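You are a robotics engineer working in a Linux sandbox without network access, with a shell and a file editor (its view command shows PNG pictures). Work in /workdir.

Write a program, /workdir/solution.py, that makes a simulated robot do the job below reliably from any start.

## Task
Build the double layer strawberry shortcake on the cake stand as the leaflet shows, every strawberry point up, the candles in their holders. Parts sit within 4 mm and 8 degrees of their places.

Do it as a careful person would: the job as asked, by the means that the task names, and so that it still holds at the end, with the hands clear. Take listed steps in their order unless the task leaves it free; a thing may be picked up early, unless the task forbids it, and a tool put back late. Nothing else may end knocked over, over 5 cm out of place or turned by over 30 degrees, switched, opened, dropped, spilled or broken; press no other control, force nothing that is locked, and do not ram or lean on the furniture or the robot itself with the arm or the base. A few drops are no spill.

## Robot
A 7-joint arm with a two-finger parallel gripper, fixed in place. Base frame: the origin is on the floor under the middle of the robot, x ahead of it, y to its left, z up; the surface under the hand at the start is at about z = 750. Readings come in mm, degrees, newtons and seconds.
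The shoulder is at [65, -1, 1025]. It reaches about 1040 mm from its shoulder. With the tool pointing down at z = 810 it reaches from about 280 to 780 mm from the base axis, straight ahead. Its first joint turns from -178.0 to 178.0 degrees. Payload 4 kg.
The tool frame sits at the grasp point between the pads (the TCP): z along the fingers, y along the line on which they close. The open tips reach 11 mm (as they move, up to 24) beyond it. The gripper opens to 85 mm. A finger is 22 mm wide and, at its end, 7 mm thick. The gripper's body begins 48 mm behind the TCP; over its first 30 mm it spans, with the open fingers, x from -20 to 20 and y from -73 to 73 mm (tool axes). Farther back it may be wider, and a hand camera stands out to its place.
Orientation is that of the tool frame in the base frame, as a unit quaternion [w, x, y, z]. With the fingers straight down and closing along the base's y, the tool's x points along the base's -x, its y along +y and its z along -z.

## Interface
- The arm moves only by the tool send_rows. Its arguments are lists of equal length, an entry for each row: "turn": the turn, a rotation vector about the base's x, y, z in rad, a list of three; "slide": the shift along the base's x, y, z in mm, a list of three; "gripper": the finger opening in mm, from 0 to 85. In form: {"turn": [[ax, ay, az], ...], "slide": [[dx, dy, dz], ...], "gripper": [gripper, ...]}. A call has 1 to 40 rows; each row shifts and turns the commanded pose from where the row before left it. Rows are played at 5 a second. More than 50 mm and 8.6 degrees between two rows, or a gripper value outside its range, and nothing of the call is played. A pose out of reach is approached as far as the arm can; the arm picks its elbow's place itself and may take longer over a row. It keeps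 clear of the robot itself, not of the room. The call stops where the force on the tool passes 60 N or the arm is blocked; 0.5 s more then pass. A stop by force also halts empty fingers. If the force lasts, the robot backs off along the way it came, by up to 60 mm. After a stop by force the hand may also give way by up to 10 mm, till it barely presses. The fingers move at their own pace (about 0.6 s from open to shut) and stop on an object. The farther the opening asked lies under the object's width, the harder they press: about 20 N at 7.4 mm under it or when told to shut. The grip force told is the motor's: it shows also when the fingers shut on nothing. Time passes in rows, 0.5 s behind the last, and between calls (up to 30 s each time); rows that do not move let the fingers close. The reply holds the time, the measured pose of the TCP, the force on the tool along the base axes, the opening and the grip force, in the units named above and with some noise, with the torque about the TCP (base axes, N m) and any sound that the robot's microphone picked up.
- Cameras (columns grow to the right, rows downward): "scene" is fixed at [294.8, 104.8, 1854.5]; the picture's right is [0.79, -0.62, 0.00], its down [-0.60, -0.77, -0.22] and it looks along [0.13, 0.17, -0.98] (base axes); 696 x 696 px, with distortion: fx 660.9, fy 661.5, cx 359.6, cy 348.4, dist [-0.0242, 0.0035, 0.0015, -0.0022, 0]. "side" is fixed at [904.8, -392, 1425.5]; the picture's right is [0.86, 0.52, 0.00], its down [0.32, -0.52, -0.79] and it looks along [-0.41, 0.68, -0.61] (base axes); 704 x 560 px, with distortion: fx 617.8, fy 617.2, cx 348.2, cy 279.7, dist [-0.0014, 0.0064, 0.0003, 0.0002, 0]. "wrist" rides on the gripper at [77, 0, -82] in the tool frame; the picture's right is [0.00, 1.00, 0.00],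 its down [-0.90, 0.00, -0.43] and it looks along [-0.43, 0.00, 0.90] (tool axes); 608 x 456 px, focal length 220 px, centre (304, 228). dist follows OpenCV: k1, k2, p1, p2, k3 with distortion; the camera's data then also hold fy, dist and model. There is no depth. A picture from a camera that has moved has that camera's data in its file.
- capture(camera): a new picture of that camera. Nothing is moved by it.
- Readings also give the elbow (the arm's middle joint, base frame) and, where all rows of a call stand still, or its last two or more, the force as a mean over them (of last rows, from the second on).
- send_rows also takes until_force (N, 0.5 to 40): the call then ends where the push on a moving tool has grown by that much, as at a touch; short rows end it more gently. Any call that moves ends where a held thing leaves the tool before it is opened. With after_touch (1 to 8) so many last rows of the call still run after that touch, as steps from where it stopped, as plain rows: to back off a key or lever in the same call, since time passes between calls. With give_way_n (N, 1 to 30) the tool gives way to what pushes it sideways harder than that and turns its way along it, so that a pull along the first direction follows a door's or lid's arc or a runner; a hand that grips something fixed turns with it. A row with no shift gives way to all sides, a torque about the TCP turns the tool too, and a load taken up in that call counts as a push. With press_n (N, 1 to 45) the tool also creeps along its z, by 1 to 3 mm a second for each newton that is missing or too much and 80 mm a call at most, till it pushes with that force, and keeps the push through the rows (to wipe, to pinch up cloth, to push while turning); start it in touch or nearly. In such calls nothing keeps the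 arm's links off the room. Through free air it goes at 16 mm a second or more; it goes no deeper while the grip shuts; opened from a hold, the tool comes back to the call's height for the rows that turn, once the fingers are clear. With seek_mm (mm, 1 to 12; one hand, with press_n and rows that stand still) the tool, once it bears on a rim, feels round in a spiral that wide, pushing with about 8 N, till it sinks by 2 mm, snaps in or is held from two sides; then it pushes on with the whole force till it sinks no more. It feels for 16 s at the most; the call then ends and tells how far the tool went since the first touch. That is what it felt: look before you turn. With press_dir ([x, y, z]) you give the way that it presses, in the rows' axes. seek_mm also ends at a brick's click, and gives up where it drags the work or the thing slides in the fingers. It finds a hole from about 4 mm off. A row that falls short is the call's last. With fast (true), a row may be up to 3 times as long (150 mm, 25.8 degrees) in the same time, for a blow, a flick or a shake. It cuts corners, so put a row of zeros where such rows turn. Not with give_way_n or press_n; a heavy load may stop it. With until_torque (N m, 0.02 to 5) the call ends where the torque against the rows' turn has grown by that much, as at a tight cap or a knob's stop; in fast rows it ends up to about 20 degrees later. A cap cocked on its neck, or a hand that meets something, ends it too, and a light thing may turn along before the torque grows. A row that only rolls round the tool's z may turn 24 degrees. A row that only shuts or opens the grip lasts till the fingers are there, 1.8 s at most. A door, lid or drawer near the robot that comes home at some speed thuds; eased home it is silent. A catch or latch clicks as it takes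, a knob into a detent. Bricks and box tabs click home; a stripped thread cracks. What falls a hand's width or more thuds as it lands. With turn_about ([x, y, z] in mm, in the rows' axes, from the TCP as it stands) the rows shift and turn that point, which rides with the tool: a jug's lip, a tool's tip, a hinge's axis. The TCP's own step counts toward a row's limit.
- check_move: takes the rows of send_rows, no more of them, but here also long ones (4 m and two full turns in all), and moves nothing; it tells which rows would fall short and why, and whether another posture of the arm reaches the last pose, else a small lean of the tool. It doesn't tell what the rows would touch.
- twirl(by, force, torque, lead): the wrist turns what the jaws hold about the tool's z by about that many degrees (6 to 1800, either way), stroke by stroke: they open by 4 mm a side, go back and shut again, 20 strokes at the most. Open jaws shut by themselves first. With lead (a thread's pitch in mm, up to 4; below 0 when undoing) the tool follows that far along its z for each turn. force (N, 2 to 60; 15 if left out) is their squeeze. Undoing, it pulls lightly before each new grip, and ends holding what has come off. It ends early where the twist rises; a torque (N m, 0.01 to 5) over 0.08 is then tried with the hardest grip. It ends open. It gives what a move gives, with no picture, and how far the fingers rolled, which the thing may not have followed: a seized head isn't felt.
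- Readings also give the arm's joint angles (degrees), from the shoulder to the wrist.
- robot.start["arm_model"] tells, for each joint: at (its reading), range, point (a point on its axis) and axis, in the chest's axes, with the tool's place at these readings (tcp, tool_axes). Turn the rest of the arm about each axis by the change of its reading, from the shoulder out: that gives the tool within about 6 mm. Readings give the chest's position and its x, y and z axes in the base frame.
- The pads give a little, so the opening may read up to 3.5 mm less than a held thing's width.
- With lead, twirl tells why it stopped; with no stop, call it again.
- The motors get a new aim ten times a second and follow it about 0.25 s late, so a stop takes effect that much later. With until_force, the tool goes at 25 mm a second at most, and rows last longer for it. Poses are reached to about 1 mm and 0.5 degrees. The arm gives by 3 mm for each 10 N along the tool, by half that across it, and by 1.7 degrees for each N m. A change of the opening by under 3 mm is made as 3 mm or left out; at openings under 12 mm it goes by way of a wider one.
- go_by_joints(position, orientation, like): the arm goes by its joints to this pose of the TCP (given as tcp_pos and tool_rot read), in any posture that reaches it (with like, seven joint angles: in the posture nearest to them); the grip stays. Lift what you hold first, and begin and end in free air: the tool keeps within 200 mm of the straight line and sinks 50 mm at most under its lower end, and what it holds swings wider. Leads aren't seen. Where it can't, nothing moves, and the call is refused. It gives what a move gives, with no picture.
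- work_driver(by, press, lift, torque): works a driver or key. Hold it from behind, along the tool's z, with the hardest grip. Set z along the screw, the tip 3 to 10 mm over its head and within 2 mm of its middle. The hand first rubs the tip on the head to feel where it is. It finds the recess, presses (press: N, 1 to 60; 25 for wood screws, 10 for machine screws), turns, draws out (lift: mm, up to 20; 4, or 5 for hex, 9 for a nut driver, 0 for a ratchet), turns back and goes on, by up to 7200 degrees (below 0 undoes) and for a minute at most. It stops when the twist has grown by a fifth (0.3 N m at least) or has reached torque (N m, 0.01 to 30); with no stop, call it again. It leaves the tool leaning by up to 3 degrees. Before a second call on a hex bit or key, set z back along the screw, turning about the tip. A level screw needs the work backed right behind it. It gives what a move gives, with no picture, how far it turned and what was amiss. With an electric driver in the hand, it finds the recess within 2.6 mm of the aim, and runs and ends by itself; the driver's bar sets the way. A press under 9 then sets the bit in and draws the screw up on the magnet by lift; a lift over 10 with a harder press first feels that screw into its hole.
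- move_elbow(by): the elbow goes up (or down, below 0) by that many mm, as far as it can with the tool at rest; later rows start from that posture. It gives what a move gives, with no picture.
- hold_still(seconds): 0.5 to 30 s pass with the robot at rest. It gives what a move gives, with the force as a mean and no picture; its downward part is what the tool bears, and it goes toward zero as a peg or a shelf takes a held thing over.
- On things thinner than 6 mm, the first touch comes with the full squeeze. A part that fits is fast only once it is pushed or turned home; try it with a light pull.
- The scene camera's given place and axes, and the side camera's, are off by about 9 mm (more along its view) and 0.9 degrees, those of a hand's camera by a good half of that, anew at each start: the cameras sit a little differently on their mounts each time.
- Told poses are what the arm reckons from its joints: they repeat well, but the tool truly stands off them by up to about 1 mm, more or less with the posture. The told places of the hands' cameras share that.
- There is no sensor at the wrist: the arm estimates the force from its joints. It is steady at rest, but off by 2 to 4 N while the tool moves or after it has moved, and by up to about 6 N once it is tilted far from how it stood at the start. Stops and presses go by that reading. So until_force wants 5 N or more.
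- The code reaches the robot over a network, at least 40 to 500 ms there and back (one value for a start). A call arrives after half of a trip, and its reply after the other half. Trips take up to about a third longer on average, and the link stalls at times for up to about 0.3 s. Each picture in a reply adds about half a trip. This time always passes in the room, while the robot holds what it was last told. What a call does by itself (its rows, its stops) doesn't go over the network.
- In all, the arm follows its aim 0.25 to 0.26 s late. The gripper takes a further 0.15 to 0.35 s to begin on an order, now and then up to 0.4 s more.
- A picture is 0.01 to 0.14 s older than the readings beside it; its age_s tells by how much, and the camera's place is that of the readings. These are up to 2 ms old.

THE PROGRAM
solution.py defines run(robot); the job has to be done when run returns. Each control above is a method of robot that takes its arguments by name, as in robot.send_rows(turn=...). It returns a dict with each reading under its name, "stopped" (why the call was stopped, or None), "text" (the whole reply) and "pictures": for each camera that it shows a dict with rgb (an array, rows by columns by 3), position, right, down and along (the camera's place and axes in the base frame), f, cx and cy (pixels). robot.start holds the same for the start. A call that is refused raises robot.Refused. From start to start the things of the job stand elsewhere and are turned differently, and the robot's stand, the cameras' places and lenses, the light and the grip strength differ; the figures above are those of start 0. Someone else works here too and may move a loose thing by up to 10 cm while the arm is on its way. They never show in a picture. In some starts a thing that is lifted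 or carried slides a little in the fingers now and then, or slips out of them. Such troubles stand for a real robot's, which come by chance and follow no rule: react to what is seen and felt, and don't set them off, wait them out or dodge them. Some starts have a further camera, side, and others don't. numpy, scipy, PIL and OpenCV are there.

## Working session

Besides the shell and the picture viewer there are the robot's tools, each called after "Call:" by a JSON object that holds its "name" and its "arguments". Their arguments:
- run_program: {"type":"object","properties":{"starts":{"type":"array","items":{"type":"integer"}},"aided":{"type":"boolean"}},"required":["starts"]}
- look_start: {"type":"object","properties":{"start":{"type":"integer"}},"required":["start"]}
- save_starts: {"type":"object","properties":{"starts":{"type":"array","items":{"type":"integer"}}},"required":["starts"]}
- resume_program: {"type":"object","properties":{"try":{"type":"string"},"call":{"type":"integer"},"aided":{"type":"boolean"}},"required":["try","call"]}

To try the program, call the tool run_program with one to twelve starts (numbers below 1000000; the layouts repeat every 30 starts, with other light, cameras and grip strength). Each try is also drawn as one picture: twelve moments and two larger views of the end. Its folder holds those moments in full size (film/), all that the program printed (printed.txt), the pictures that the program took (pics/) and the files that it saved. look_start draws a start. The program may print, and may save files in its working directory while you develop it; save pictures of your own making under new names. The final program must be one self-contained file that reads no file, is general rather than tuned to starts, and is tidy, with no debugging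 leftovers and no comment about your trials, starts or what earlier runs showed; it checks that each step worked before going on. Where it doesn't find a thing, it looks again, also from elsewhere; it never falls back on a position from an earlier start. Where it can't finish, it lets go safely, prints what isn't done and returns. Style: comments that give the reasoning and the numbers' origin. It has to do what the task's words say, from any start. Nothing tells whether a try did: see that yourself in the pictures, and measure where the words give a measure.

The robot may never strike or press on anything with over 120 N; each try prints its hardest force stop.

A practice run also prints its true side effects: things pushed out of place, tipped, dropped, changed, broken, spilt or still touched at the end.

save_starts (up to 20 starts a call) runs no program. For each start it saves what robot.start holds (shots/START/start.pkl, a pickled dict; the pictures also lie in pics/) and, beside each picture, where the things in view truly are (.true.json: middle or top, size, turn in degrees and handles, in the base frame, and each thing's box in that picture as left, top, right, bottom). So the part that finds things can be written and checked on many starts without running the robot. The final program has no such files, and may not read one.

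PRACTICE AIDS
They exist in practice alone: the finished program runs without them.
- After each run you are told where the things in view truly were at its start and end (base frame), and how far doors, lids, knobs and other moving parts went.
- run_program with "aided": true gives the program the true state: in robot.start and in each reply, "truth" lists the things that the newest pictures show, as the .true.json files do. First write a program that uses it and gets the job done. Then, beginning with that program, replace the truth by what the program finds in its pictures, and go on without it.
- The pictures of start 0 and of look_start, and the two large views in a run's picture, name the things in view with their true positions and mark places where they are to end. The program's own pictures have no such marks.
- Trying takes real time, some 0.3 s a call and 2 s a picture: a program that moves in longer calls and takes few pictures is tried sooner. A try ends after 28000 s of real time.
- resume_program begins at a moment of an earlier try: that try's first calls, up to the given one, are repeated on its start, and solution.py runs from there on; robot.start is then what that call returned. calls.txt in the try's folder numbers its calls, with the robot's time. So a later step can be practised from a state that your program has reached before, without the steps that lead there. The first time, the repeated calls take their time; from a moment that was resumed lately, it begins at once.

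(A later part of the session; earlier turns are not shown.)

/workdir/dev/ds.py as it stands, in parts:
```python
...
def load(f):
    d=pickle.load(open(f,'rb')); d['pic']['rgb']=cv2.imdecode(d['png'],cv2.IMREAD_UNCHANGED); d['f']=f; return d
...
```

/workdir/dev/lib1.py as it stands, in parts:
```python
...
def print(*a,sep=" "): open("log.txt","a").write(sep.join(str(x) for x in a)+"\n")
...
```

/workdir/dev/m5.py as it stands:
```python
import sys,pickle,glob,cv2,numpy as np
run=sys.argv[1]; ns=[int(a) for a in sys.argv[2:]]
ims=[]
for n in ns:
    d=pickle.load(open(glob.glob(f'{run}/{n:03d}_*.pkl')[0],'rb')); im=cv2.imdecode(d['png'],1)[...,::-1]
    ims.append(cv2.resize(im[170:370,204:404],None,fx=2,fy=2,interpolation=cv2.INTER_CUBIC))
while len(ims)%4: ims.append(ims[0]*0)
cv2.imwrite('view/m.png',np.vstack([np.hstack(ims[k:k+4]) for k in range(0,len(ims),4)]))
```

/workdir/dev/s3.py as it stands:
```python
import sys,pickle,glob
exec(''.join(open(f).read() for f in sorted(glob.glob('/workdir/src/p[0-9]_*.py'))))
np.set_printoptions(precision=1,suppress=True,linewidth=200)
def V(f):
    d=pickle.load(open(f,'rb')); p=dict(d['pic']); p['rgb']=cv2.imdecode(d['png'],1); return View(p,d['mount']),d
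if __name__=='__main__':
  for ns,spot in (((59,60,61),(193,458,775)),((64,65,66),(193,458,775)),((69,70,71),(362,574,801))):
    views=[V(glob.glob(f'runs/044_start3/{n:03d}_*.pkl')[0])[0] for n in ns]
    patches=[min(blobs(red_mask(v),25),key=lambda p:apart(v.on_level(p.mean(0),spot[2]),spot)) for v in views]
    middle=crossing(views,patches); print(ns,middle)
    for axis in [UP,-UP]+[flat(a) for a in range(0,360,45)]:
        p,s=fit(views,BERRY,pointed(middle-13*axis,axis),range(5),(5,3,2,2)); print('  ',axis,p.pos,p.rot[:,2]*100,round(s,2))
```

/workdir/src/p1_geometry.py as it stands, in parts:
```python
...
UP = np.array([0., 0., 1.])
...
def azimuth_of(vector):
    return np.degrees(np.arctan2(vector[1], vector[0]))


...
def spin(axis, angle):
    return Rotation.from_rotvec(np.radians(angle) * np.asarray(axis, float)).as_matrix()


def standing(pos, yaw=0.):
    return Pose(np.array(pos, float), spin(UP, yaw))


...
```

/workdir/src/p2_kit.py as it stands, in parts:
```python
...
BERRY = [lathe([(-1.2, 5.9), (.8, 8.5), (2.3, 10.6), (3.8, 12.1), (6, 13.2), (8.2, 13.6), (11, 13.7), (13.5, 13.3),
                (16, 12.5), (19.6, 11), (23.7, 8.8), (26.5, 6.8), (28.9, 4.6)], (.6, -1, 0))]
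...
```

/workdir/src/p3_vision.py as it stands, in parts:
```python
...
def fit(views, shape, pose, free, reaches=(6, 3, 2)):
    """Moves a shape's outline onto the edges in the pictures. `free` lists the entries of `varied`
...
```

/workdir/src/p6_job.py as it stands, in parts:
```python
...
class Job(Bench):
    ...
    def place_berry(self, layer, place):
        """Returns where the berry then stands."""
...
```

```bash
cd /workdir && cat > dev/tilt1.py <<'EOF'
exec(open('dev/s3.py').read().split("if __name__")[0])
import re
from multiprocessing import Pool
num=lambda s:np.array(list(map(float,s.split())))
def one(r):
    log=open(r+'/log.txt').read(); out=[]
    for m in re.finditer(r'#(\d+) .*place_berry.* w3[5-8]\S+ .*\n    fit place_berry BERRY \[(.*?)\].*share (\S+) \| vs truth \[(.*?)\] tilt (\d+)',log):
        v,d=V(glob.glob(f'{r}/{int(m[1]):03d}_*.pkl')[0]); p=standing(num(m[2]))
        if abs(num(m[4])[2])>10: continue
        q,s=fit([v],BERRY,p,(0,1,3,4),(4,2,2))
        az=azimuth_of(p.pos-v.camera.pos); t=np.degrees(q.rot[:,2]@spin(UP,az))[:2]
        out.append((r[5:],int(m[1]),int(m[5]),float(m[3]),s,t[0],t[1],p.pos[2]))
    return out
with Pool(8) as p: R=sum(p.map(one,sys.argv[1:]),[])
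for nm,f in (('lower',lambda x:x[7]<850),('upper',lambda x:x[7]>850)):
    A=np.array([x[3:7] for x in R if x[2]==0 and f(x)]); print(nm,len(A),'mean',A.mean(0).round(2).tolist(),'sd',A.std(0).round(2).tolist(),'max tilt',np.sort(np.hypot(A[:,2],A[:,3]))[-8:])
for x in R:
    if x[2]: print(x[:3],np.round(x[3:7],2).tolist())
EOF
python dev/tilt1.py runs/065_* runs/054_*; grep -h '= inspect' runs/065_*/log.txt | cut -c1-150
```

```text
lower 185 mean [0.76, 0.77, -2.36, -0.37] sd [0.04, 0.04, 4.95, 4.9] max tilt [15.  15.6 16.1 17.2 19.1 20.9 21.2 28.6]
upper 78 mean [0.82, 0.83, -0.7, 0.9] sd [0.04, 0.05, 3.6, 4.94] max tilt [ 8.9  9.3  9.5 10.1 10.4 10.6 11.3 11.6]
('065_start35', 55, 5) [0.73, 0.82, -3.98, 9.28]
('065_start35', 58, 5) [0.86, 0.87, -2.94, 5.52]
('065_start35', 61, 2) [0.8, 0.79, -6.03, 3.93]
('065_start35', 64, 2) [0.75, 0.75, 0.78, 2.2]
('065_start36', 56, 1) [0.89, 0.89, -2.13, 7.14]
('065_start36', 59, 11) [0.88, 0.88, -3.03, 12.04]
('065_start36', 62, 21) [0.68, 0.68, 0.09, 11.61]
('065_start36', 65, 22) [0.55, 0.72, 3.59, 20.05]
('065_start36', 77, 21) [0.69, 0.8, 4.84, 18.13]
('065_start36', 80, 11) [0.59, 0.77, 9.86, 10.97]
('065_start36', 87, 12) [0.67, 0.82, 14.67, 5.54]
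('065_start36', 91, 6) [0.74, 0.91, 8.11, -6.5]
('065_start36', 100, 10) [0.66, 0.87, 11.65, -11.75]
('065_start36', 103, 19) [0.52, 0.71, 24.9, -2.45]
('065_start36', 115, 2) [0.89, 0.89, -0.01, -4.25]
('065_start36', 123, 13) [0.86, 0.93, 1.36, 17.79]
('065_start36', 226, 8) [0.9, 0.88, -7.81, 5.61]
('065_start38', 59, 2) [0.84, 0.8, -1.35, 4.95]
('065_start38', 65, 7) [0.74, 0.93, 9.85, -6.98]
('065_start41', 56, 1) [0.71, 0.81, -0.77, 10.08]
('065_start41', 59, 2) [0.82, 0.82, 0.21, 4.45]
('065_start41', 62, 8) [0.68, 0.76, -4.14, 12.76]
('065_start41', 65, 9) [0.69, 0.78, -1.82, 13.0]
('065_start41', 69, 3) [0.74, 0.78, 2.21, 3.51]
('065_start41', 72, 1) [0.87, 0.83, 1.7, -6.72]
('065_start42', 61, 2) [0.85, 0.84, 1.43, 7.81]
('065_start42', 64, 6) [0.76, 0.76, -3.08, 10.93]
('065_start44', 58, 1) [0.82, 0.81, -0.18, 0.57]
('065_start45', 49, 1) [0.75, 0.85, 5.64, 10.94]
('065_start45', 52, 2) [0.86, 0.89, 8.66, 4.29]
('054_start1', 70, 2) [0.8, 0.84, 3.36, 0.34]
('054_start1', 81, 6) [0.8, 0.93, 8.73, -3.57]
('054_start10', 52, 8) [0.82, 0.87, -9.64, 3.68]
('054_start10', 55, 7) [0.81, 0.82, -3.16, 3.55]
('054_start10', 58, 6) [0.79, 0.75, -5.7, 8.61]
('054_start10', 61, 6) [0.76, 0.76, -3.54, 10.63]
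('054_start13', 42, 4) [0.82, 0.86, -2.12, 2.26]
('054_start13', 59, 1) [0.83, 0.81, -2.11, 8.31]
('054_start13', 62, 1) [0.76, 0.75, 3.1, 2.97]
('054_start13', 65, 4) [0.78, 0.78, -4.54, 9.78]
('054_start17', 73, 2) [0.8, 0.88, 4.76, -0.06]
('054_start18', 64, 3) [0.82, 0.84, -3.8, 9.1]
('054_start18', 67, 3) [0.83, 0.83, 0.53, 4.54]
('054_start18', 70, 7) [0.64, 0.73, 3.22, 8.75]
('054_start2', 68, 2) [0.86, 0.83, -2.29, -3.44]
('054_start3', 61, 8) [0.87, 0.87, -8.11, 4.45]
('054_start3', 64, 7) [0.85, 0.87, -1.44, 8.28]
('054_start3', 67, 6) [0.68, 0.75, -3.36, 10.31]
('054_start3', 71, 10) [0.7, 0.79, 1.83, 13.35]
('054_start3', 74, 5) [0.79, 0.84, -10.03, -4.67]
('054_start3', 80, 1) [0.83, 0.85, 0.52, -6.75]
('054_start4', 62, 3) [0.85, 0.88, -7.14, 9.21]
('054_start4', 65, 3) [0.85, 0.87, -0.45, 6.53]
('054_start4', 68, 2) [0.8, 0.79, -0.12, 2.68]
('054_start5', 72, 4) [0.84, 0.83, -7.59, -1.38]
  = inspect [492.8 419.9 900. ] yaw 3.4 axis [ 27.3 -35.2  89.5] [([498.0, 414.0, 914.0], 3.0, 22)]
  = inspect [363.2 585.4 789.4] yaw -0.0 axis [-2.9 -2.7 99.9] [([363.0, 585.0, 805.0], 111.0, 1)]
  = inspect [526.2 295.6 896.1] yaw 0.1 axis [-6.6  5.  99.7] [([526.0, 297.0, 911.0], 90.0, 3)]
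  = inspect [532.2 292.8 899.1] yaw 2.0 axis [-35.3  13.7  92.6] [([527.0, 295.0, 913.0], 88.0, 19)]
  = inspect [362.1 583.1 789.5] yaw -0.0 axis [ 1.   3.4 99.9] [([363.0, 584.0, 805.0], -14.0, 0)]
  = inspect [565.2 431.7 895.7] yaw 0.1 axis [ 5.7 -5.3 99.7] [([567.0, 431.0, 911.0], 149.0, 2)]
  = inspect [610.9 381.8 895.3] yaw -0.1 axis [ 3.3  4.1 99.9] [([612.0, 383.0, 911.0], 44.0, 0)]
  = inspect [561.9 431.5 895.5] yaw 0.1 axis [ 6.4 -8.4 99.4] [([563.0, 430.0, 911.0], 148.0, 1)]
  = inspect [592.6 314.2 896.3] yaw -0.0 axis [-7.6 -0.8 99.7] []
  = inspect [474.6 341.8 895. ] yaw -0.1 axis [ 6.1  2.5 99.8] [([476.0, 343.0, 911.0], -167.0, 0)]
  = inspect [490.9 414.9 898.6] yaw 2.3 axis [ 14.7 -27.9  94.9] [([494.0, 411.0, 913.0], 85.0, 18)]
  = inspect [362.1 585.1 789.1] yaw 0.0 axis [10.4  2.  99.4] [([364.0, 586.0, 805.0], -155.0, 1)]
  = inspect [607.5 329.2 916.4] yaw -162.0 axis [ 79.8  31.6 -51.4] [([621.0, 335.0, 908.0], 96.0, 122)]
  = inspect [359.5 572.8 789. ] yaw 0.0 axis [ 9.8  2.  99.5] [([361.0, 573.0, 805.0], -160.0, 1)]
  = inspect [615.2 378.1 926.1] yaw 0.3 axis [-7.2  3.7 99.7] [([614.0, 380.0, 911.0], 45.0, 0), ([615.0, 379.0, 941.0], -151.0, 0)]
  = inspect [690.3 202.5 781. ] yaw -56.1 axis [-26.  -79.8 -54.4] [([687.0, 190.0, 773.0], 38.0, 115)]
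  = inspect [614.7 377.5 925.4] yaw 0.3 axis [ 0.   3.2 99.9] [([615.0, 380.0, 911.0], 45.0, 0), ([615.0, 378.0, 941.0], -151.0, 0)]
  = inspect [545.8 433.2 918. ] yaw 171.5 axis [-73.1  32.1 -60.3] [([567.0, 428.0, 911.0], 147.0, 0), ([535.0, 439.0, 908.0], -83.0, 124)]
  = inspect [360.  579.5 789.3] yaw -0.1 axis [ 2.1  6.3 99.8] [([361.0, 580.0, 805.0], 103.0, 0)]
  = inspect [441.5 593.7 780.1] yaw -30.8 axis [  5.9 -90.3 -42.5] [([443.0, 579.0, 773.0], 28.0, 114)]
  = inspect [271.7 512.6 762.3] yaw -0.0 axis [  2.1   0.8 100. ] [([273.0, 513.0, 777.0], 180.0, 0)]
  = inspect [236.1 519.7 763.4] yaw -0.0 axis [-3.4 -2.7 99.9] [([235.0, 518.0, 777.0], 136.0, 0)]
```

```bash
cd /workdir && python dev/score.py runs/065_* | cut -c1-200; python dev/m5.py runs/065_start41 56 59 62 65 69 72 73 74; ls runs/065_start41 | sed -n 60,80p | tr '\n' ' '
```

```text
065_start31 bot (array([0., 0.]), 0.0) top (array([-1., -1.]), 0.0, 0) str ['31.6'] nudges 5 raise 0 stop 1
    before 2.1 0.0 0.4 1.0 0.4 1.0 0.4 1.0 | after 1.5 0.0 1.3 1.4 0.4 0.0 0.4 0.0 | upper - 2.3 0.8 0.9 0.6 1.4
065_start34 bot (array([1., 0.]), 0.0) top (array([-1.,  0.]), 0.0, 0) str ['16.1'] nudges 3 raise 0 stop 2
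    before 0.4 1.0 0.4 1.0 0.8 1.0 0.8 1.4 | after 0.4 1.0 0.4 1.0 0.8 1.0 0.8 1.4 | upper - 0.8 0.8 0.1 0.6 0.7
065_start35 bot (array([-1., -1.]), 0.0) top (array([-2., -2.]), 0.0, 0) str ['20.4'] nudges 5 raise 0 stop 3
    before 2.1 2.8 1.9 2.2 2.9 2.2 1.8 2.2 | after 2.1 2.8 2.8 2.2 2.9 2.2 1.3 2.2 | upper - 3.7 3.0 3.1 2.0 2.4
065_start36 bot (array([0., 0.]), 0.0) top (array([ 1., -4.]), 0.0, 0) str ['21.6'] nudges 8 raise 13 stop 8
    before 1.5 1.0 1.0 0.0 1.5 1.0 0.8 1.4 | after 1.5 1.4 1.0 1.0 1.8 0.0 0.8 1.4 | upper - 3.1 5.6/6 5.3/18 6.4 2.5
065_start37 bot (array([0., 0.]), 0.0) top (array([-2., -1.]), 0.0, 0) str ['17.3'] nudges 6 raise 0 stop 1
    before 1.8 1.4 1.0 1.0 1.0 0.0 1.5 1.0 | after 1.8 1.4 1.0 1.0 1.0 1.0 1.5 1.0 | upper - 3.0 1.7 2.3 1.5 1.4
065_start38 bot (array([1., 1.]), 0.0) top (array([1., 1.]), 0.0, 0) str ['23.3'] nudges 6 raise 0 stop 1
    before 0.8 1.4 1.5 2.2 1.5 1.0 1.9 2.0 | after 0.8 1.4 1.5 2.2 1.5 2.0 1.9 2.0 | upper - 2.0 1.4 2.2 1.7 1.7/2
065_start39 bot (array([0., 1.]), 0.0) top (array([-1.,  0.]), 0.0, 0) str ['23.2'] nudges 5 raise 0 stop 1
    before 0.4 0.0 0.4 1.0 1.3 1.0 0.8 1.0 | after 0.8 0.0 0.4 1.4 1.3 1.0 0.8 1.0 | upper - 2.1 1.7 1.4 0.6 1.5
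065_start41 bot (array([ 0., -1.]), 0.0) top (array([ 0., -1.]), 0.0, 0) str ['22.3'] nudges 4 raise 1 stop 3
    before 1.3 1.4 0.8 1.4 1.9 1.0 1.5 1.4 | after 0.4 1.0 0.8 1.4 1.9 0.0 2.1 1.0 | upper - 1.7 1.6 2.1 1.5 0.6
065_start42 bot (array([1., 1.]), -1.0) top (array([-1.,  0.]), 0.0, 0) str ['18.9'] nudges 4 raise 1 stop 3
    before 1.0 1.0 1.3 1.4 1.5 1.4 1.0 1.0 | after 1.0 1.0 1.3 1.4 1.5 1.4 1.9 1.0 | upper - 0.7 0.8 0.9 0.6 0.7
065_start44 bot (array([1., 0.]), 0.0) top (array([-1.,  0.]), 0.0, 0) str ['26.3'] nudges 3 raise 0 stop 1
    before 0.4 1.0 1.5 1.0 0.8 0.0 1.5 1.4 | after 0.4 1.0 1.5 1.0 0.8 1.0 0.8 1.4 | upper - 2.1 1.7 1.1 0.8 1.6
065_start45 bot (array([2., 0.]), 0.0) top (array([1., 1.]), 0.0, 0) str ['32.8'] nudges 2 raise 0 stop 1
    before 2.3 2.0 2.5 2.7 1.8 2.0 2.8 3.5 | after 2.3 2.0 2.5 2.7 2.8 3.0 2.8 3.5 | upper - 1.6 1.2 1.0 1.0 2.2
065_start47 bot (array([1., 0.]), 0.0) top (array([ 0., -1.]), 0.0, 0) str ['18.5'] nudges 5 raise 0 stop 3
    before 0.4 1.4 0.4 0.0 1.0 1.0 1.8 1.4 | after 0.4 1.4 0.4 1.0 1.0 1.0 1.8 1.0 | upper - 0.7 0.7 0.9 1.5 0.8
060_pick_berry.pkl 061_place_berry.pkl 062_place_berry.pkl 063_pick_berry.pkl 064_place_berry.pkl 065_place_berry.pkl 066_pick_berry.pkl 067_place_berry.pkl 068_shows_held.pkl 069_place_berry.pkl 070_pick_berry.pkl 071_place_berry.pkl 072_place_berry.pkl 073_check_berries.pkl 074_pick_candle.pkl 075_insert_candle.pkl 076_place_candle.pkl 077_pick_candle.pkl 078_insert_candle.pkl 079_feel_candle.pkl 080_insert_candle.pkl 
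```

View /workdir/view/m.png

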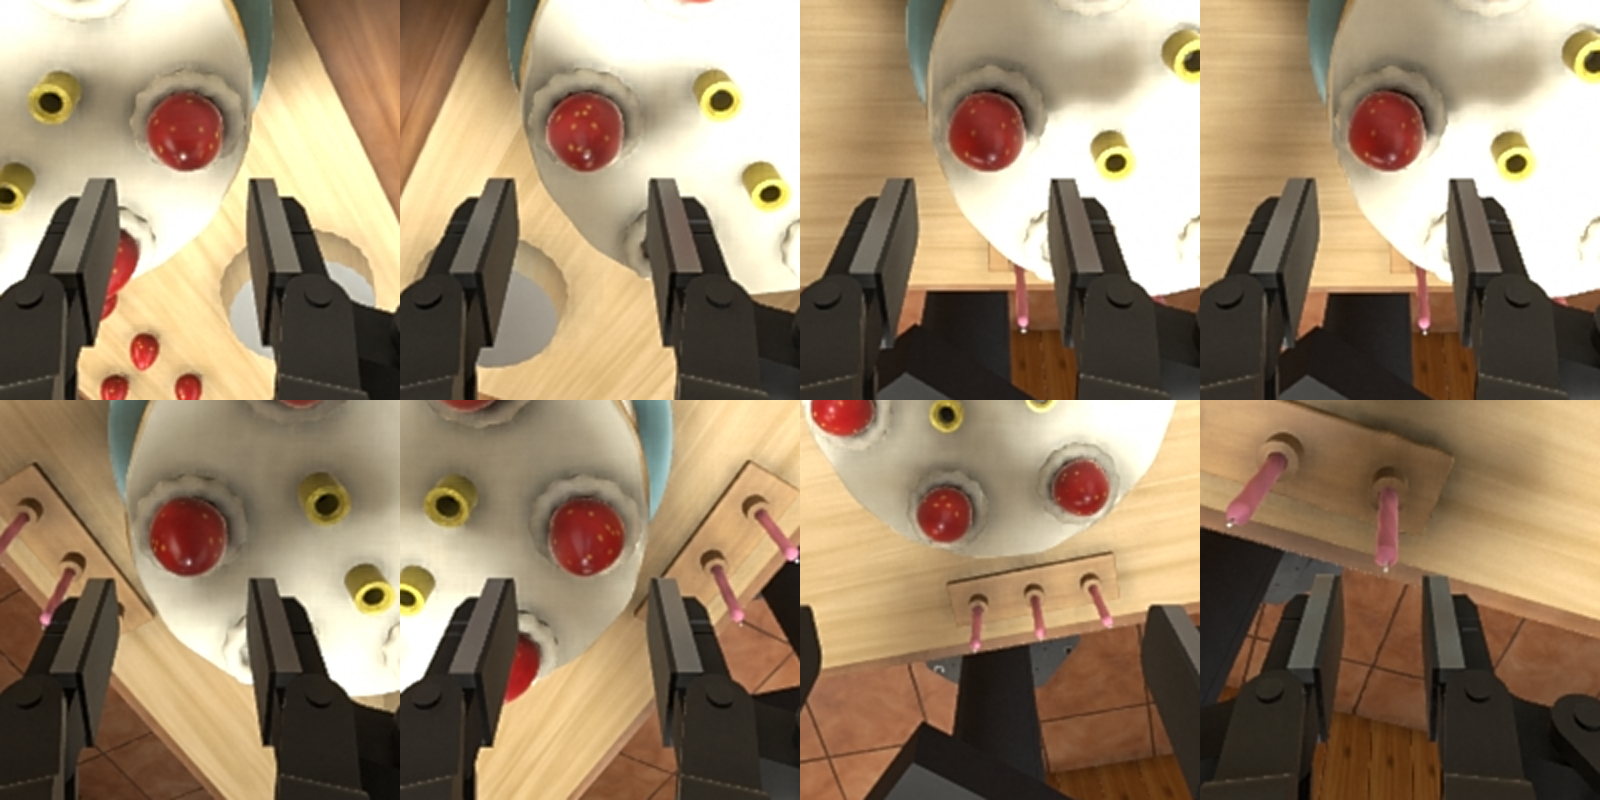

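```bash
cd /workdir && for d in runs/065_*; do echo "$d"; grep -h 'fit find_stand' $d/log.txt | sed 's/.*STAND/   S/;s/moved.*share/share/;s/tilt.*//' | tr '\n' ' '; echo; grep -h 'fit find_layer BOTTOM' $d/log.txt | tail -n +2 | sed 's/.*BOTTOM/   B/;s/moved.*truth//;s/tilt.*//' | tr '\n' ' '; echo;  grep -h 'fit find_layer TOP' $d/log.txt | tail -n +2 | tail -3| sed 's/.*TOP/   T/;s/moved.*truth//;s/tilt.*//' | tr '\n' ' '; echo; done
```

```text
runs/065_start31
   S [544.4 363.5 761.7] share 0.93 | vs truth [ 0.4 -1.5 -0.3]     S [544.2 363.4 761.7] share 0.83 | vs truth [ 0.2 -1.6 -0.3]  
   B [538.3 361.1 823.9]  [ 1.3 -0.9 -1.6]     B [545.5 363.9 823.9]  [ 1.5 -1.1 -0.6]     B [544.8 363.6 823.9]  [ 0.8 -1.4 -0.6]  
   T [541.7 360.6 894.5]  [ 0.7 -1.4 -0.5]     T [545.  363.9 894.5]  [ 1.  -1.1 -0.5]  
runs/065_start34
   S [548.1 365.  762.3] share 0.94 | vs truth [ 1.1 -0.   0.3]     S [548.  364.8 762.3] share 0.82 | vs truth [ 1.  -0.2  0.3]  
   B [542.2 363.5 824.5]  [ 1.2  0.5 -1. ]     B [548.7 365.4 824.5]  [0.7 0.4 0. ]  
   T [547.2 362.6 895.1]  [ 1.2 -0.4  0.1]     T [547.9 365.5 895.1]  [ 0.9 -0.5  0.1]  
runs/065_start35
   S [537.8 377.7 761.5] share 0.91 | vs truth [-1.2 -1.3 -0.5]     S [537.2 377.3 761.5] share 0.78 | vs truth [-1.8 -1.7 -0.5]  
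   B [530.7 376.2 823.7]  [-0.3 -0.8 -1.8]     B [536.8 376.6 823.7]  [-1.2 -1.4 -0.8]     B [536.8 376.9 823.7]  [-1.2 -1.1 -0.8]     B [537.1 377.3 823.7]  [-0.9 -0.7 -0.8]  
   T [536.  375.6 894.3]  [-1.  -1.4 -0.7]     T [537.9 377.5 894.3]  [-1.1 -1.5 -0.7]  
runs/065_start36
   S [546.3 364.2 761.8] share 0.92 | vs truth [-0.7 -0.8 -0.2]     S [546.1 364.3 761.8] share 0.86 | vs truth [-0.9 -0.7 -0.2]  
   B [542.7 363.7 824. ]  [-0.3 -0.3 -0.5]     B [545.2 365.  824. ]  [-0.8 -1.  -0.5]     B [545.9 364.6 824. ]  [-1.1 -0.4 -0.5]  
   T [547.  364.3 894.6]  [-0.  -0.7 -0.4]     T [545.4 364.2 894.6]  [-0.6 -0.8 -0.4]     T [545.5 360.2 894.6]  [-0.5  0.2 -0.4]  
runs/065_start37
   S [569.9 347.4 762.3] share 0.92 | vs truth [-0.1  0.4  0.3]     S [569.6 347.  762.3] share 0.82 | vs truth [-0.4 -0.   0.3]  
   B [564.4 345.2 824.5]  [ 0.4  0.2 -1. ]     B [571.  347.2 824.5]  [0.  0.2 0. ]     B [569.5 347.1 824.5]  [-0.5  0.1  0. ]  
   T [566.6 342.3 895.1]  [-0.4  0.3  0.1]     T [570.1 346.8 895.1]  [ 0.1 -0.2  0.1]     T [569.1 346.8 895.1]  [ 0.1 -0.2  0.1]  
runs/065_start38
   S [536.  376.1 761.4] share 0.88 | vs truth [ 1.   0.1 -0.6]     S [535.6 375.7 761.4] share 0.79 | vs truth [ 0.6 -0.3 -0.6]  
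   B [531.4 374.1 823.6]  [ 0.4 -0.9 -0.9]     B [536.  374.9 823.6]  [ 0.  -1.1 -0.9]     B [535.6 375.6 823.6]  [-0.4 -0.4 -0.9]  
   T [535.9 375.  894.2]  [-0.1 -1.  -0.8]     T [535.2 375.  894.2]  [ 0.2 -1.  -0.8]     T [536.5 375.8 894.2]  [ 0.5 -1.2 -0.8]  
runs/065_start39
   S [533.6 375.  762.4] share 0.93 | vs truth [-0.4 -0.   0.4]     S [533.5 375.3 762.4] share 0.79 | vs truth [-0.5  0.3  0.4]  
   B [527.2 373.  824.6]  [ 0.2  0.  -0.9]     B [534.6 375.8 824.6]  [-0.4 -0.2  0.1]     B [534.  375.6 824.6]  [-0.   0.6  0.1]  
   T [531.7 371.8 895.2]  [-0.3 -0.2  0.2]     T [533.2 375.9 895.2]  [-0.8 -0.1  0.2]  
runs/065_start41
   S [546.7 364.7 761.9] share 0.94 | vs truth [-0.3 -0.3 -0.1]     S [546.9 364.4 761.9] share 0.82 | vs truth [-0.1 -0.6 -0.1]  
   B [543.7 362.2 824.1]  [-0.3  0.2 -0.4]     B [546.9 363.8 824.1]  [-0.1 -0.2 -0.4]  
   T [547.1 363.1 894.7]  [-0.9 -0.9 -0.3]     T [546.2 363.2 894.7]  [ 0.2 -0.8 -0.3]     T [547.1 364.7 894.7]  [-0.9 -0.3 -0.3]  
runs/065_start42
   S [548.3 365.9 762.5] share 0.93 | vs truth [1.3 0.9 0.5]     S [548.5 365.7 762.5] share 0.76 | vs truth [1.5 0.7 0.5]  
   B [539.9 361.9 824.7]  [ 0.9  0.9 -0.8]     B [548.9 365.1 824.7]  [-0.1  0.1  0.2]     B [548.1 366.2 824.7]  [0.1 0.2 0.2]     B [547.8 366.3 824.7]  [-0.2  0.3  0.2]  
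   T [547.7 364.7 895.3]  [0.7 0.7 0.3]     T [548.6 366.1 895.3]  [0.6 1.1 0.3]  
runs/065_start44
   S [546.4 370.2 762.1] share 0.92 | vs truth [1.4 0.2 0.1]     S [546.2 369.9 762.1] share 0.80 | vs truth [ 1.2 -0.1  0.1]  
   B [538.3 367.6 824.3]  [ 0.3 -0.4 -0.2]     B [546.6 369.6 824.3]  [-0.4 -0.4 -0.2]  
   T [545.5 368.8 894.9]  [ 0.5 -0.2 -0.1]     T [546.5 370.7 894.9]  [ 0.5 -0.3 -0.1]  
runs/065_start45
   S [543.2 373.8 762.3] share 0.70 | vs truth [ 2.2 -0.2  0.3]     S [543.5 373.7 762.3] share 0.74 | vs truth [2.5 0.7 0.3]  
   B [539.2 372.7 824.5]  [ 1.2 -0.3  0. ]     B [544.2 373.3 824.5]  [ 1.2 -0.7  0. ]  
   T [544.  373.4 895.1]  [ 2.  -0.6  0.1]  
runs/065_start47
   S [547.3 365.  762.7] share 0.95 | vs truth [0.3 0.  0.7]     S [547.5 364.8 762.7] share 0.81 | vs truth [ 0.5 -0.2  0.7]  
   B [540.8 362.4 824.9]  [-0.2  0.4 -0.6]     B [548.1 365.5 824.9]  [0.1 0.5 0.4]     B [547.6 364.8 824.9]  [-0.4 -0.2  0.4]  
   T [546.1 361.  895.5]  [ 0.1 -0.   0.5]     T [547.2 364.5 895.5]  [ 0.2 -0.5  0.5]  
```

```bash
cd /workdir && cat > dev/track.py <<'EOF'
import pickle,glob,sys,numpy as np
for r in sys.argv[1:]:
    print(r); last={}
    for f in sorted(glob.glob(r+'/[0-9]*.pkl')):
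        T=pickle.load(open(f,'rb')).get('truth') or []
        for t in T:
            k='S' if 'stand' in t['name'] else t['name'][:3] if 'sponge' in t['name'] else None
            if k:
                v=(*map(int,t['centre']),int(t['yaw']))
                if last.get(k)!=v and k in last: print('  ',f.split('/')[-1][:-4],k,last[k],'->',v)
                last[k]=v
EOF
python dev/track.py runs/065_start3[157] runs/065_start45
```

```text
runs/065_start31
   013_find_stand bot (361, 585, 825, -35) -> (537, 362, 822, -39)
   015_find_layer bot (537, 362, 822, -39) -> (544, 365, 821, -45)
   046_find_layer top (763, 181, 816, -35) -> (541, 362, 883, -46)
   047_find_layer top (541, 362, 883, -46) -> (544, 365, 883, -45)
   075_place_candle top (544, 365, 883, -45) -> (543, 364, 883, -45)
runs/065_start35
   013_find_stand bot (355, 598, 825, -35) -> (531, 377, 822, -40)
   015_find_layer bot (531, 377, 822, -40) -> (538, 378, 821, -44)
   017_find_layer bot (538, 378, 821, -44) -> (538, 378, 821, -45)
   048_find_layer top (758, 195, 816, -35) -> (537, 377, 883, -45)
   049_find_layer top (537, 377, 883, -45) -> (539, 379, 883, -45)
   052_place_berry top (539, 379, 883, -45) -> (539, 378, 883, -45)
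   061_place_berry top (539, 378, 883, -45) -> (539, 379, 883, -45)
   070_place_berry top (539, 379, 883, -45) -> (539, 378, 883, -45)
   074_place_candle top (539, 378, 883, -45) -> (538, 378, 883, -45)
   082_place_candle top (538, 378, 883, -45) -> (537, 377, 883, -45)
runs/065_start37
   013_find_stand bot (387, 567, 825, -35) -> (564, 345, 822, -39)
   015_find_layer bot (564, 345, 822, -39) -> (571, 347, 821, -45)
   016_find_layer bot (571, 347, 821, -45) -> (570, 347, 821, -45)
   046_find_layer top (788, 163, 816, -35) -> (567, 342, 883, -44)
   047_find_layer top (567, 342, 883, -44) -> (570, 347, 883, -45)
   048_find_layer top (570, 347, 883, -45) -> (569, 347, 883, -45)
   074_place_candle top (569, 347, 883, -45) -> (568, 346, 883, -45)
runs/065_start45
   013_find_stand S (541, 374, 777, -46) -> (541, 373, 777, -46)
   013_find_stand bot (361, 596, 825, -36) -> (538, 373, 821, -42)
   015_find_layer bot (538, 373, 821, -42) -> (543, 374, 821, -46)
   043_find_layer top (758, 186, 816, -36) -> (542, 374, 883, -46)
   046_place_berry top (542, 374, 883, -46) -> (543, 374, 883, -45)
   049_place_berry top (543, 374, 883, -45) -> (542, 374, 883, -45)
   052_place_berry top (542, 374, 883, -45) -> (543, 374, 883, -46)
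   069_place_candle top (543, 374, 883, -46) -> (542, 374, 883, -46)
   075_place_candle bot (543, 374, 821, -46) -> (543, 373, 821, -46)
```

```bash
cd /workdir && for s in 35 37 31; do echo == $s; sed -n '/> place_candle/,$p' runs/065_start$s/log.txt | grep -v 'grip take\|fit check\|lead' | cut -c1-190; done
```

```text
== 35
> place_candle c387 t782
#72 c389 t787 pick_candle [442.9, 212.5, 920.9] w22.0/0.0 F [-0.5, -2.2, -0.5]
    fit pick_candle CANDLE_TOP [443.3 211.9 770.5] moved [-0.  -0.5  0. ] yaw 0.0 tilt 0.0 share 0.93 
> insert_candle c395 t800
#73 c397 t804 insert_candle [557.4, 396.5, 979.8] w8.1/25.0 F [-1.4, -2.4, -1.9]
    fit approach TOP [537.9 377.8 894.3] moved [0.  0.2 0. ] yaw -45.1 tilt 0.0 share 0.38 | vs truth [-1.1 -0.2 -0.7] tilt 0 yaw -45.0
    fit insert_candle CANDLE_END [557.5 396.3 923.7] moved [ 0.5 -0.6 -0. ] yaw 30.4 tilt 0.2 share 0.78 
    fit insert_candle TOP [538.1 377.5 894.3] moved [ 0.2 -0.1  0. ] yaw -45.2 tilt 0.0 share 0.62 | vs truth [-0.9 -0.5 -0.7] tilt 0 yaw -45.0
  grip insert_candle 18.0 -> 17.6/0.1 Fz 2.5
#74 c405 t818 place_candle [557.1, 396.7, 1006.2] w17.6/0.1 F [-1.1, -1.3, 0.1]
    fit seated CANDLE_TOP [557.3 396.6 895.5] moved [-0.  0.  0.] yaw 0.0 tilt 0.0 share 0.92 
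> place_candle c405 t818
#75 c407 t822 pick_candle [408.6, 249.1, 890.7] w21.6/0.0 F [-1.5, -0.6, 1.4]
    fit pick_candle CANDLE_TOP [407.9 247.  770.5] moved [-0.4 -0.6  0. ] yaw 0.0 tilt 0.0 share 0.92 
> insert_candle c413 t834
#76 c415 t838 insert_candle [544.3, 352.4, 983.1] w8.1/24.7 F [0.4, 0.5, 2.1]
    fit approach TOP [538.  377.3 894.3] moved [ 0.1 -0.3  0. ] yaw -45.1 tilt 0.0 share 0.40 | vs truth [-0.  -0.7 -0.7] tilt 0 yaw -45.0
    fit insert_candle CANDLE_END [545.4 353.  926.3] moved [0.5 0.8 0. ] yaw -0.1 tilt 0.6 share 0.79 
    fit insert_candle TOP [537.5 377.4 894.3] moved [-0.4 -0.1  0. ] yaw -45.2 tilt 0.0 share 0.73 | vs truth [-0.5 -0.6 -0.7] tilt 0 yaw -45.0
  STOP insert_candle stopped in row 7: the force on the tool changed by as much a [543.1, 350.9, 964.2] 8.1 24.9
> feel_candle c421 t848
  STOP feel_candle stopped in row 17: the force on the tool changed by as much  [354.3, 597.8, 847.0] 8.1 25.4
#77 c425 t859 feel_candle [354.2, 597.9, 867.2] w8.1/25.1 F [-0.2, -1.0, -2.0]
    fit feel_candle CANDLE_END [354.6 598.1 809.7] moved [-0.5  0.1  0. ] yaw 24.1 tilt 0.5 share 0.77 
    fit feel_candle CANDLE [354.6 597.9 809.7] moved [ 0.  -0.2 -0. ] yaw 24.1 tilt 0.5 share 0.79 
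  = feel_candle [-0.2  0.4 57.5] yaw 35.3 axis [   0.3   -0.9 -100. ] []
#78 c427 t864 insert_candle [544.6, 351.4, 981.0] w8.1/25.2 F [-2.9, -1.8, 0.8]
    fit approach TOP [538.  377.  894.3] moved [ 0.1 -0.5  0. ] yaw -45.2 tilt 0.0 share 0.40 | vs truth [-0.  -1.  -0.7] tilt 0 yaw -45.0
    fit insert_candle CANDLE_END [545.6 351.2 923.5] moved [0.8 0.3 0. ] yaw -0.1 tilt 0.6 share 0.80 
    fit insert_candle TOP [537.5 376.9 894.3] moved [-0.4 -0.6  0. ] yaw -45.2 tilt 0.0 share 0.66 | vs truth [-0.5 -1.1 -0.7] tilt 0 yaw -45.0
  grip insert_candle 18.0 -> 17.6/0.1 Fz 1.6
#79 c435 t878 place_candle [543.8, 350.9, 1008.4] w17.6/0.0 F [-1.3, -0.5, 0.6]
    fit seated CANDLE_TOP [544.6 351.  895.5] moved [0.2 0.2 0. ] yaw 0.0 tilt 0.0 share 0.97 
> place_candle c435 t878
#80 c437 t882 pick_candle [372.7, 282.7, 889.9] w21.6/0.1 F [1.1, 0.7, 1.5]
    fit pick_candle CANDLE_TOP [372.8 282.1 770.5] moved [-0.2 -0.5  0. ] yaw 0.0 tilt 0.0 share 0.89 
> insert_candle c443 t894
#81 c445 t898 insert_candle [512.5, 383.9, 981.5] w8.1/24.5 F [-1.2, -1.1, 1.7]
    fit approach TOP [537.2 376.8 894.3] moved [-0.7 -0.8  0. ] yaw -45.2 tilt 0.0 share 0.40 | vs truth [-0.8 -1.2 -0.7] tilt 0 yaw -45.0
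    fit insert_candle CANDLE_END [513.9 384.  925.4] moved [ 1.3 -0.5  0. ] yaw -0.1 tilt 0.7 share 0.82 
    fit insert_candle TOP [537.4 376.6 894.3] moved [-0.5 -0.9  0. ] yaw -45.2 tilt 0.0 share 0.59 | vs truth [-0.6 -1.4 -0.7] tilt 0 yaw -45.0
  grip insert_candle 18.0 -> 17.6/0.1 Fz 1.8
#82 c453 t912 place_candle [509.3, 383.6, 1006.6] w17.6/0.0 F [0.3, 0.9, 0.2]
    fit seated CANDLE_TOP [511.8 383.2 895.5] moved [ 0.5 -0.5  0. ] yaw 0.0 tilt 0.0 share 0.88 
> check_cake c453 t912
> check_berries c453 t912
#83 c455 t915 check_berries [484.6, 340.1, 1031.9] w85.2/0.0 F [-0.6, -0.3, 0.4]
    fit approach TOP [536.7 376.  894.3] moved [-1.2 -1.5  0. ] yaw -45.0 tilt 0.0 share 0.43 | vs truth [-0.3 -1.  -0.7] tilt 0 yaw -45.0
#84 c457 t918 check_cake [525.2, 381.6, 1041.9] w85.2/0.0 F [-3.2, -2.1, 0.3]
    fit seated CANDLE_TOP [556.1 395.5 895.5] moved [-1.1 -1.   0. ] yaw 0.0 tilt 0.0 share 0.91 
    fit seated CANDLE_TOP [543.5 350.7 895.5] moved [-0.9 -0.1  0. ] yaw 0.0 tilt 0.0 share 0.91 
    fit seated CANDLE_TOP [511.6 383.  895.5] moved [ 0.3 -0.6  0. ] yaw 0.0 tilt 0.0 share 0.91 
  grip let_go 85.0 -> 85.2/0.1 Fz 0.2
== 37
> place_candle c392 t697
#69 c394 t702 pick_candle [474.0, 182.2, 901.5] w22.4/0.0 F [1.7, -0.6, -0.2]
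    fit pick_candle CANDLE_TOP [474.3 181.9 771.3] moved [ 0.4 -0.1  0. ] yaw 0.0 tilt 0.0 share 0.90 
> insert_candle c400 t712
#70 c402 t716 insert_candle [587.3, 365.7, 980.8] w7.6/22.0 F [0.7, -0.9, 0.8]
    fit approach TOP [569.5 346.7 895.1] moved [ 0.5 -0.   0. ] yaw -45.1 tilt 0.0 share 0.39 | vs truth [ 0.5 -0.3  0.1] tilt 0 yaw -45.0
    fit insert_candle CANDLE_END [588.3 365.7 924.7] moved [ 0.5  0.7 -0. ] yaw -30.5 tilt 0.8 share 0.80 
    fit insert_candle TOP [569.4 347.  895.1] moved [0.3 0.3 0. ] yaw -45.0 tilt 0.0 share 0.53 | vs truth [0.4 0.  0.1] tilt 0 yaw -45.0
  grip insert_candle 18.0 -> 17.6/0.1 Fz 0.8
#71 c410 t729 place_candle [587.2, 366.6, 1006.3] w17.6/0.0 F [-0.1, -1.2, -2.6]
    fit seated CANDLE_TOP [588.2 365.8 896.3] moved [-0.3 -0.4  0. ] yaw 0.0 tilt 0.0 share 0.95 
> place_candle c410 t729
#72 c412 t732 pick_candle [439.7, 217.4, 892.0] w21.6/0.1 F [-0.2, -0.6, 1.9]
    fit pick_candle CANDLE_TOP [438.9 217.  771.3] moved [-0.2 -0.2  0. ] yaw 0.0 tilt 0.0 share 0.89 
> insert_candle c417 t741
#73 c419 t745 insert_candle [575.8, 320.4, 983.0] w7.6/22.2 F [-1.7, -0.5, 2.6]
    fit approach TOP [568.9 346.9 895.1] moved [-0.2  0.1  0. ] yaw -45.0 tilt 0.0 share 0.46 | vs truth [-0.1 -0.1  0.1] tilt 0 yaw -45.0
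    fit insert_candle CANDLE_END [577.3 320.7 926.9] moved [1.1 0.3 0. ] yaw -0.5 tilt 0.3 share 0.79 
    fit insert_candle TOP [568.9 346.9 895.1] moved [-0.2  0.1  0. ] yaw -45.0 tilt 0.0 share 0.72 | vs truth [-0.1 -0.1  0.1] tilt 0 yaw -45.0
  grip insert_candle 18.0 -> 17.6/0.1 Fz 0.9
#74 c427 t758 place_candle [574.4, 320.1, 1007.7] w17.6/0.1 F [1.2, 1.7, -2.1]
    fit seated CANDLE_TOP [575.6 320.4 896.3] moved [-0.3 -0.5  0. ] yaw 0.0 tilt 0.0 share 0.95 
> place_candle c427 t758
#75 c429 t761 pick_candle [403.8, 253.1, 891.2] w21.6/0.0 F [-0.5, -1.8, 1.0]
    fit pick_candle CANDLE_TOP [403.8 252.4 771.3] moved [-0.4 -0.1  0. ] yaw 0.0 tilt 0.0 share 0.88 
> insert_candle c435 t772
#76 c437 t775 insert_candle [542.9, 354.1, 983.4] w7.6/21.8 F [-2.0, -0.8, 0.2]
    fit approach TOP [568.4 346.1 895.1] moved [-0.7 -0.7  0. ] yaw -45.2 tilt 0.0 share 0.39 | vs truth [0.4 0.1 0.1] tilt 0 yaw -45.0
    fit insert_candle CANDLE_END [544.1 354.  927. ] moved [0.8 0.1 0. ] yaw 0.0 tilt 0.0 share 0.79 
    fit insert_candle TOP [567.9 345.8 895.1] moved [-1.2 -1.   0. ] yaw -45.0 tilt 0.0 share 0.58 | vs truth [-0.1 -0.2  0.1] tilt 0 yaw -45.0
  grip insert_candle 18.0 -> 17.6/0.1 Fz -0.2
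#77 c442 t784 place_candle [540.3, 353.0, 1007.4] w17.6/0.1 F [-0.5, -1.4, -1.7]
    fit seated CANDLE_TOP [542.2 353.5 896.3] moved [0.4 0.8 0. ] yaw 0.0 tilt 0.0 share 0.92 
> check_cake c442 t784
> check_berries c442 t784
#78 c444 t786 check_berries [513.8, 312.7, 1033.0] w85.3/0.0 F [1.0, -0.2, -1.4]
    fit approach TOP [567.4 345.8 895.1] moved [-1.7 -1.   0. ] yaw -45.0 tilt 0.0 share 0.52 | vs truth [-0.6 -0.2  0.1] tilt 0 yaw -45.0
#79 c446 t788 check_cake [554.1, 354.9, 1043.2] w85.3/0.0 F [-0.6, -1.0, 0.8]
    fit seated CANDLE_TOP [587.4 365.3 896.3] moved [-1.1 -0.8  0. ] yaw 0.0 tilt 0.0 share 0.91 
    fit seated CANDLE_TOP [575.1 320.3 896.3] moved [-0.8 -0.6  0. ] yaw 0.0 tilt 0.0 share 0.95 
    fit seated CANDLE_TOP [542.  353.3 896.3] moved [0.1 0.5 0. ] yaw 0.0 tilt 0.0 share 0.94 
  grip let_go 85.0 -> 85.3/0.0 Fz 0.7
== 31
> place_candle c384 t729
#67 c386 t734 pick_candle [449.4, 198.3, 883.3] w22.4/0.0 F [-0.7, 1.4, -0.9]
    fit pick_candle CANDLE_TOP [449.5 198.6 770.7] moved [ 0.5 -0.1  0. ] yaw 0.0 tilt 0.0 share 0.87 
> insert_candle c392 t744
#68 c394 t749 insert_candle [563.8, 382.7, 979.9] w7.7/43.7 F [-1.9, 1.0, -0.2]
    fit approach TOP [545.5 364.  894.5] moved [0.5 0.1 0. ] yaw -45.6 tilt 0.0 share 0.40 | vs truth [ 1.5 -1.  -0.5] tilt 0 yaw -45.0
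    fit insert_candle CANDLE_END [563.8 382.8 923.8] moved [ 0.4  0.  -0. ] yaw -30.1 tilt 0.3 share 0.79 
    fit insert_candle TOP [545.3 364.1 894.5] moved [0.2 0.2 0. ] yaw -45.3 tilt 0.0 share 0.59 | vs truth [ 1.3 -0.9 -0.5] tilt 0 yaw -45.0
  grip insert_candle 18.0 -> 18.4/0.0 Fz -0.4
#69 c402 t762 place_candle [564.9, 383.0, 1006.3] w18.4/0.0 F [-0.2, 0.8, -0.1]
    fit seated CANDLE_TOP [564.4 383.  895.7] moved [-0.1  0.   0. ] yaw 0.0 tilt 0.0 share 0.93 
> place_candle c402 t762
#70 c404 t766 pick_candle [413.3, 233.6, 891.0] w22.4/0.1 F [-2.0, 1.1, 1.2]
    fit pick_candle CANDLE_TOP [414.5 233.8 770.7] moved [0.4 0.2 0. ] yaw 0.0 tilt 0.0 share 0.91 
> insert_candle c410 t777
#71 c412 t781 insert_candle [551.1, 337.9, 982.0] w8.0/43.9 F [-2.1, 0.8, 0.4]
    fit approach TOP [545.4 363.9 894.5] moved [0.4 0.  0. ] yaw -45.4 tilt 0.0 share 0.45 | vs truth [ 1.4 -1.1 -0.5] tilt 0 yaw -45.0
    fit insert_candle CANDLE_END [551.4 338.3 925.9] moved [ 0.1  0.2 -0. ] yaw 0.1 tilt 0.5 share 0.79 
    fit insert_candle TOP [545.2 364.  894.5] moved [0.2 0.1 0. ] yaw -45.3 tilt 0.0 share 0.74 | vs truth [ 1.2 -1.  -0.5] tilt 0 yaw -45.0
  grip insert_candle 18.0 -> 18.4/0.0 Fz 1.4
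#72 c420 t794 place_candle [551.6, 337.1, 1007.3] w18.4/0.0 F [-1.2, 0.8, 0.1]
    fit seated CANDLE_TOP [551.4 337.9 895.7] moved [-0.6 -0.   0. ] yaw 0.0 tilt 0.0 share 0.80 
> place_candle c420 t794
#73 c422 t798 pick_candle [378.6, 269.4, 889.3] w22.4/0.0 F [-2.0, 2.1, 0.4]
    fit pick_candle CANDLE_TOP [379.2 269.2 770.7] moved [0.3 0.3 0. ] yaw 0.0 tilt 0.0 share 0.87 
> insert_candle c425 t805
#74 c427 t809 insert_candle [518.8, 371.5, 981.7] w7.7/44.1 F [-1.7, 2.4, 0.5]
    fit approach TOP [544.4 363.3 894.5] moved [-0.6 -0.6  0. ] yaw -45.3 tilt 0.0 share 0.42 | vs truth [ 0.4 -1.7 -0.5] tilt 0 yaw -45.0
    fit insert_candle CANDLE_END [519.5 371.6 925.7] moved [ 0.6  0.2 -0. ] yaw -0.0 tilt 0.1 share 0.77 
    fit insert_candle TOP [544.3 363.1 894.5] moved [-0.7 -0.8  0. ] yaw -45.3 tilt 0.0 share 0.52 | vs truth [ 0.3 -1.9 -0.5] tilt 0 yaw -45.0
  grip insert_candle 18.0 -> 18.4/0.0 Fz -0.4
#75 c435 t822 place_candle [517.7, 370.0, 1007.2] w18.4/0.0 F [-3.2, 1.7, 0.0]
    fit seated CANDLE_TOP [518.5 370.7 895.7] moved [0.2 0.5 0. ] yaw 0.0 tilt 0.0 share 0.80 
> check_cake c435 t822
> check_berries c435 t822
#76 c437 t824 check_berries [490.9, 328.5, 1032.1] w85.2/0.1 F [-1.6, 1.2, 1.2]
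    fit approach TOP [543.8 362.9 894.5] moved [-1.2 -1.   0. ] yaw -45.2 tilt 0.0 share 0.54 | vs truth [ 0.8 -1.1 -0.5] tilt 0 yaw -45.0
#77 c439 t827 check_cake [531.9, 369.0, 1042.1] w85.2/0.0 F [-2.6, 2.3, 0.0]
    fit seated CANDLE_TOP [563.3 381.8 895.7] moved [-1.2 -1.2  0. ] yaw 0.0 tilt 0.0 share 0.90 
    fit seated CANDLE_TOP [551.  337.8 895.7] moved [-1.  -0.1  0. ] yaw 0.0 tilt 0.0 share 0.94 
    fit seated CANDLE_TOP [518.4 370.1 895.7] moved [ 0.1 -0.2  0. ] yaw 0.0 tilt 0.0 share 0.92 
  grip let_go 85.0 -> 85.2/0.0 Fz 0.0
```

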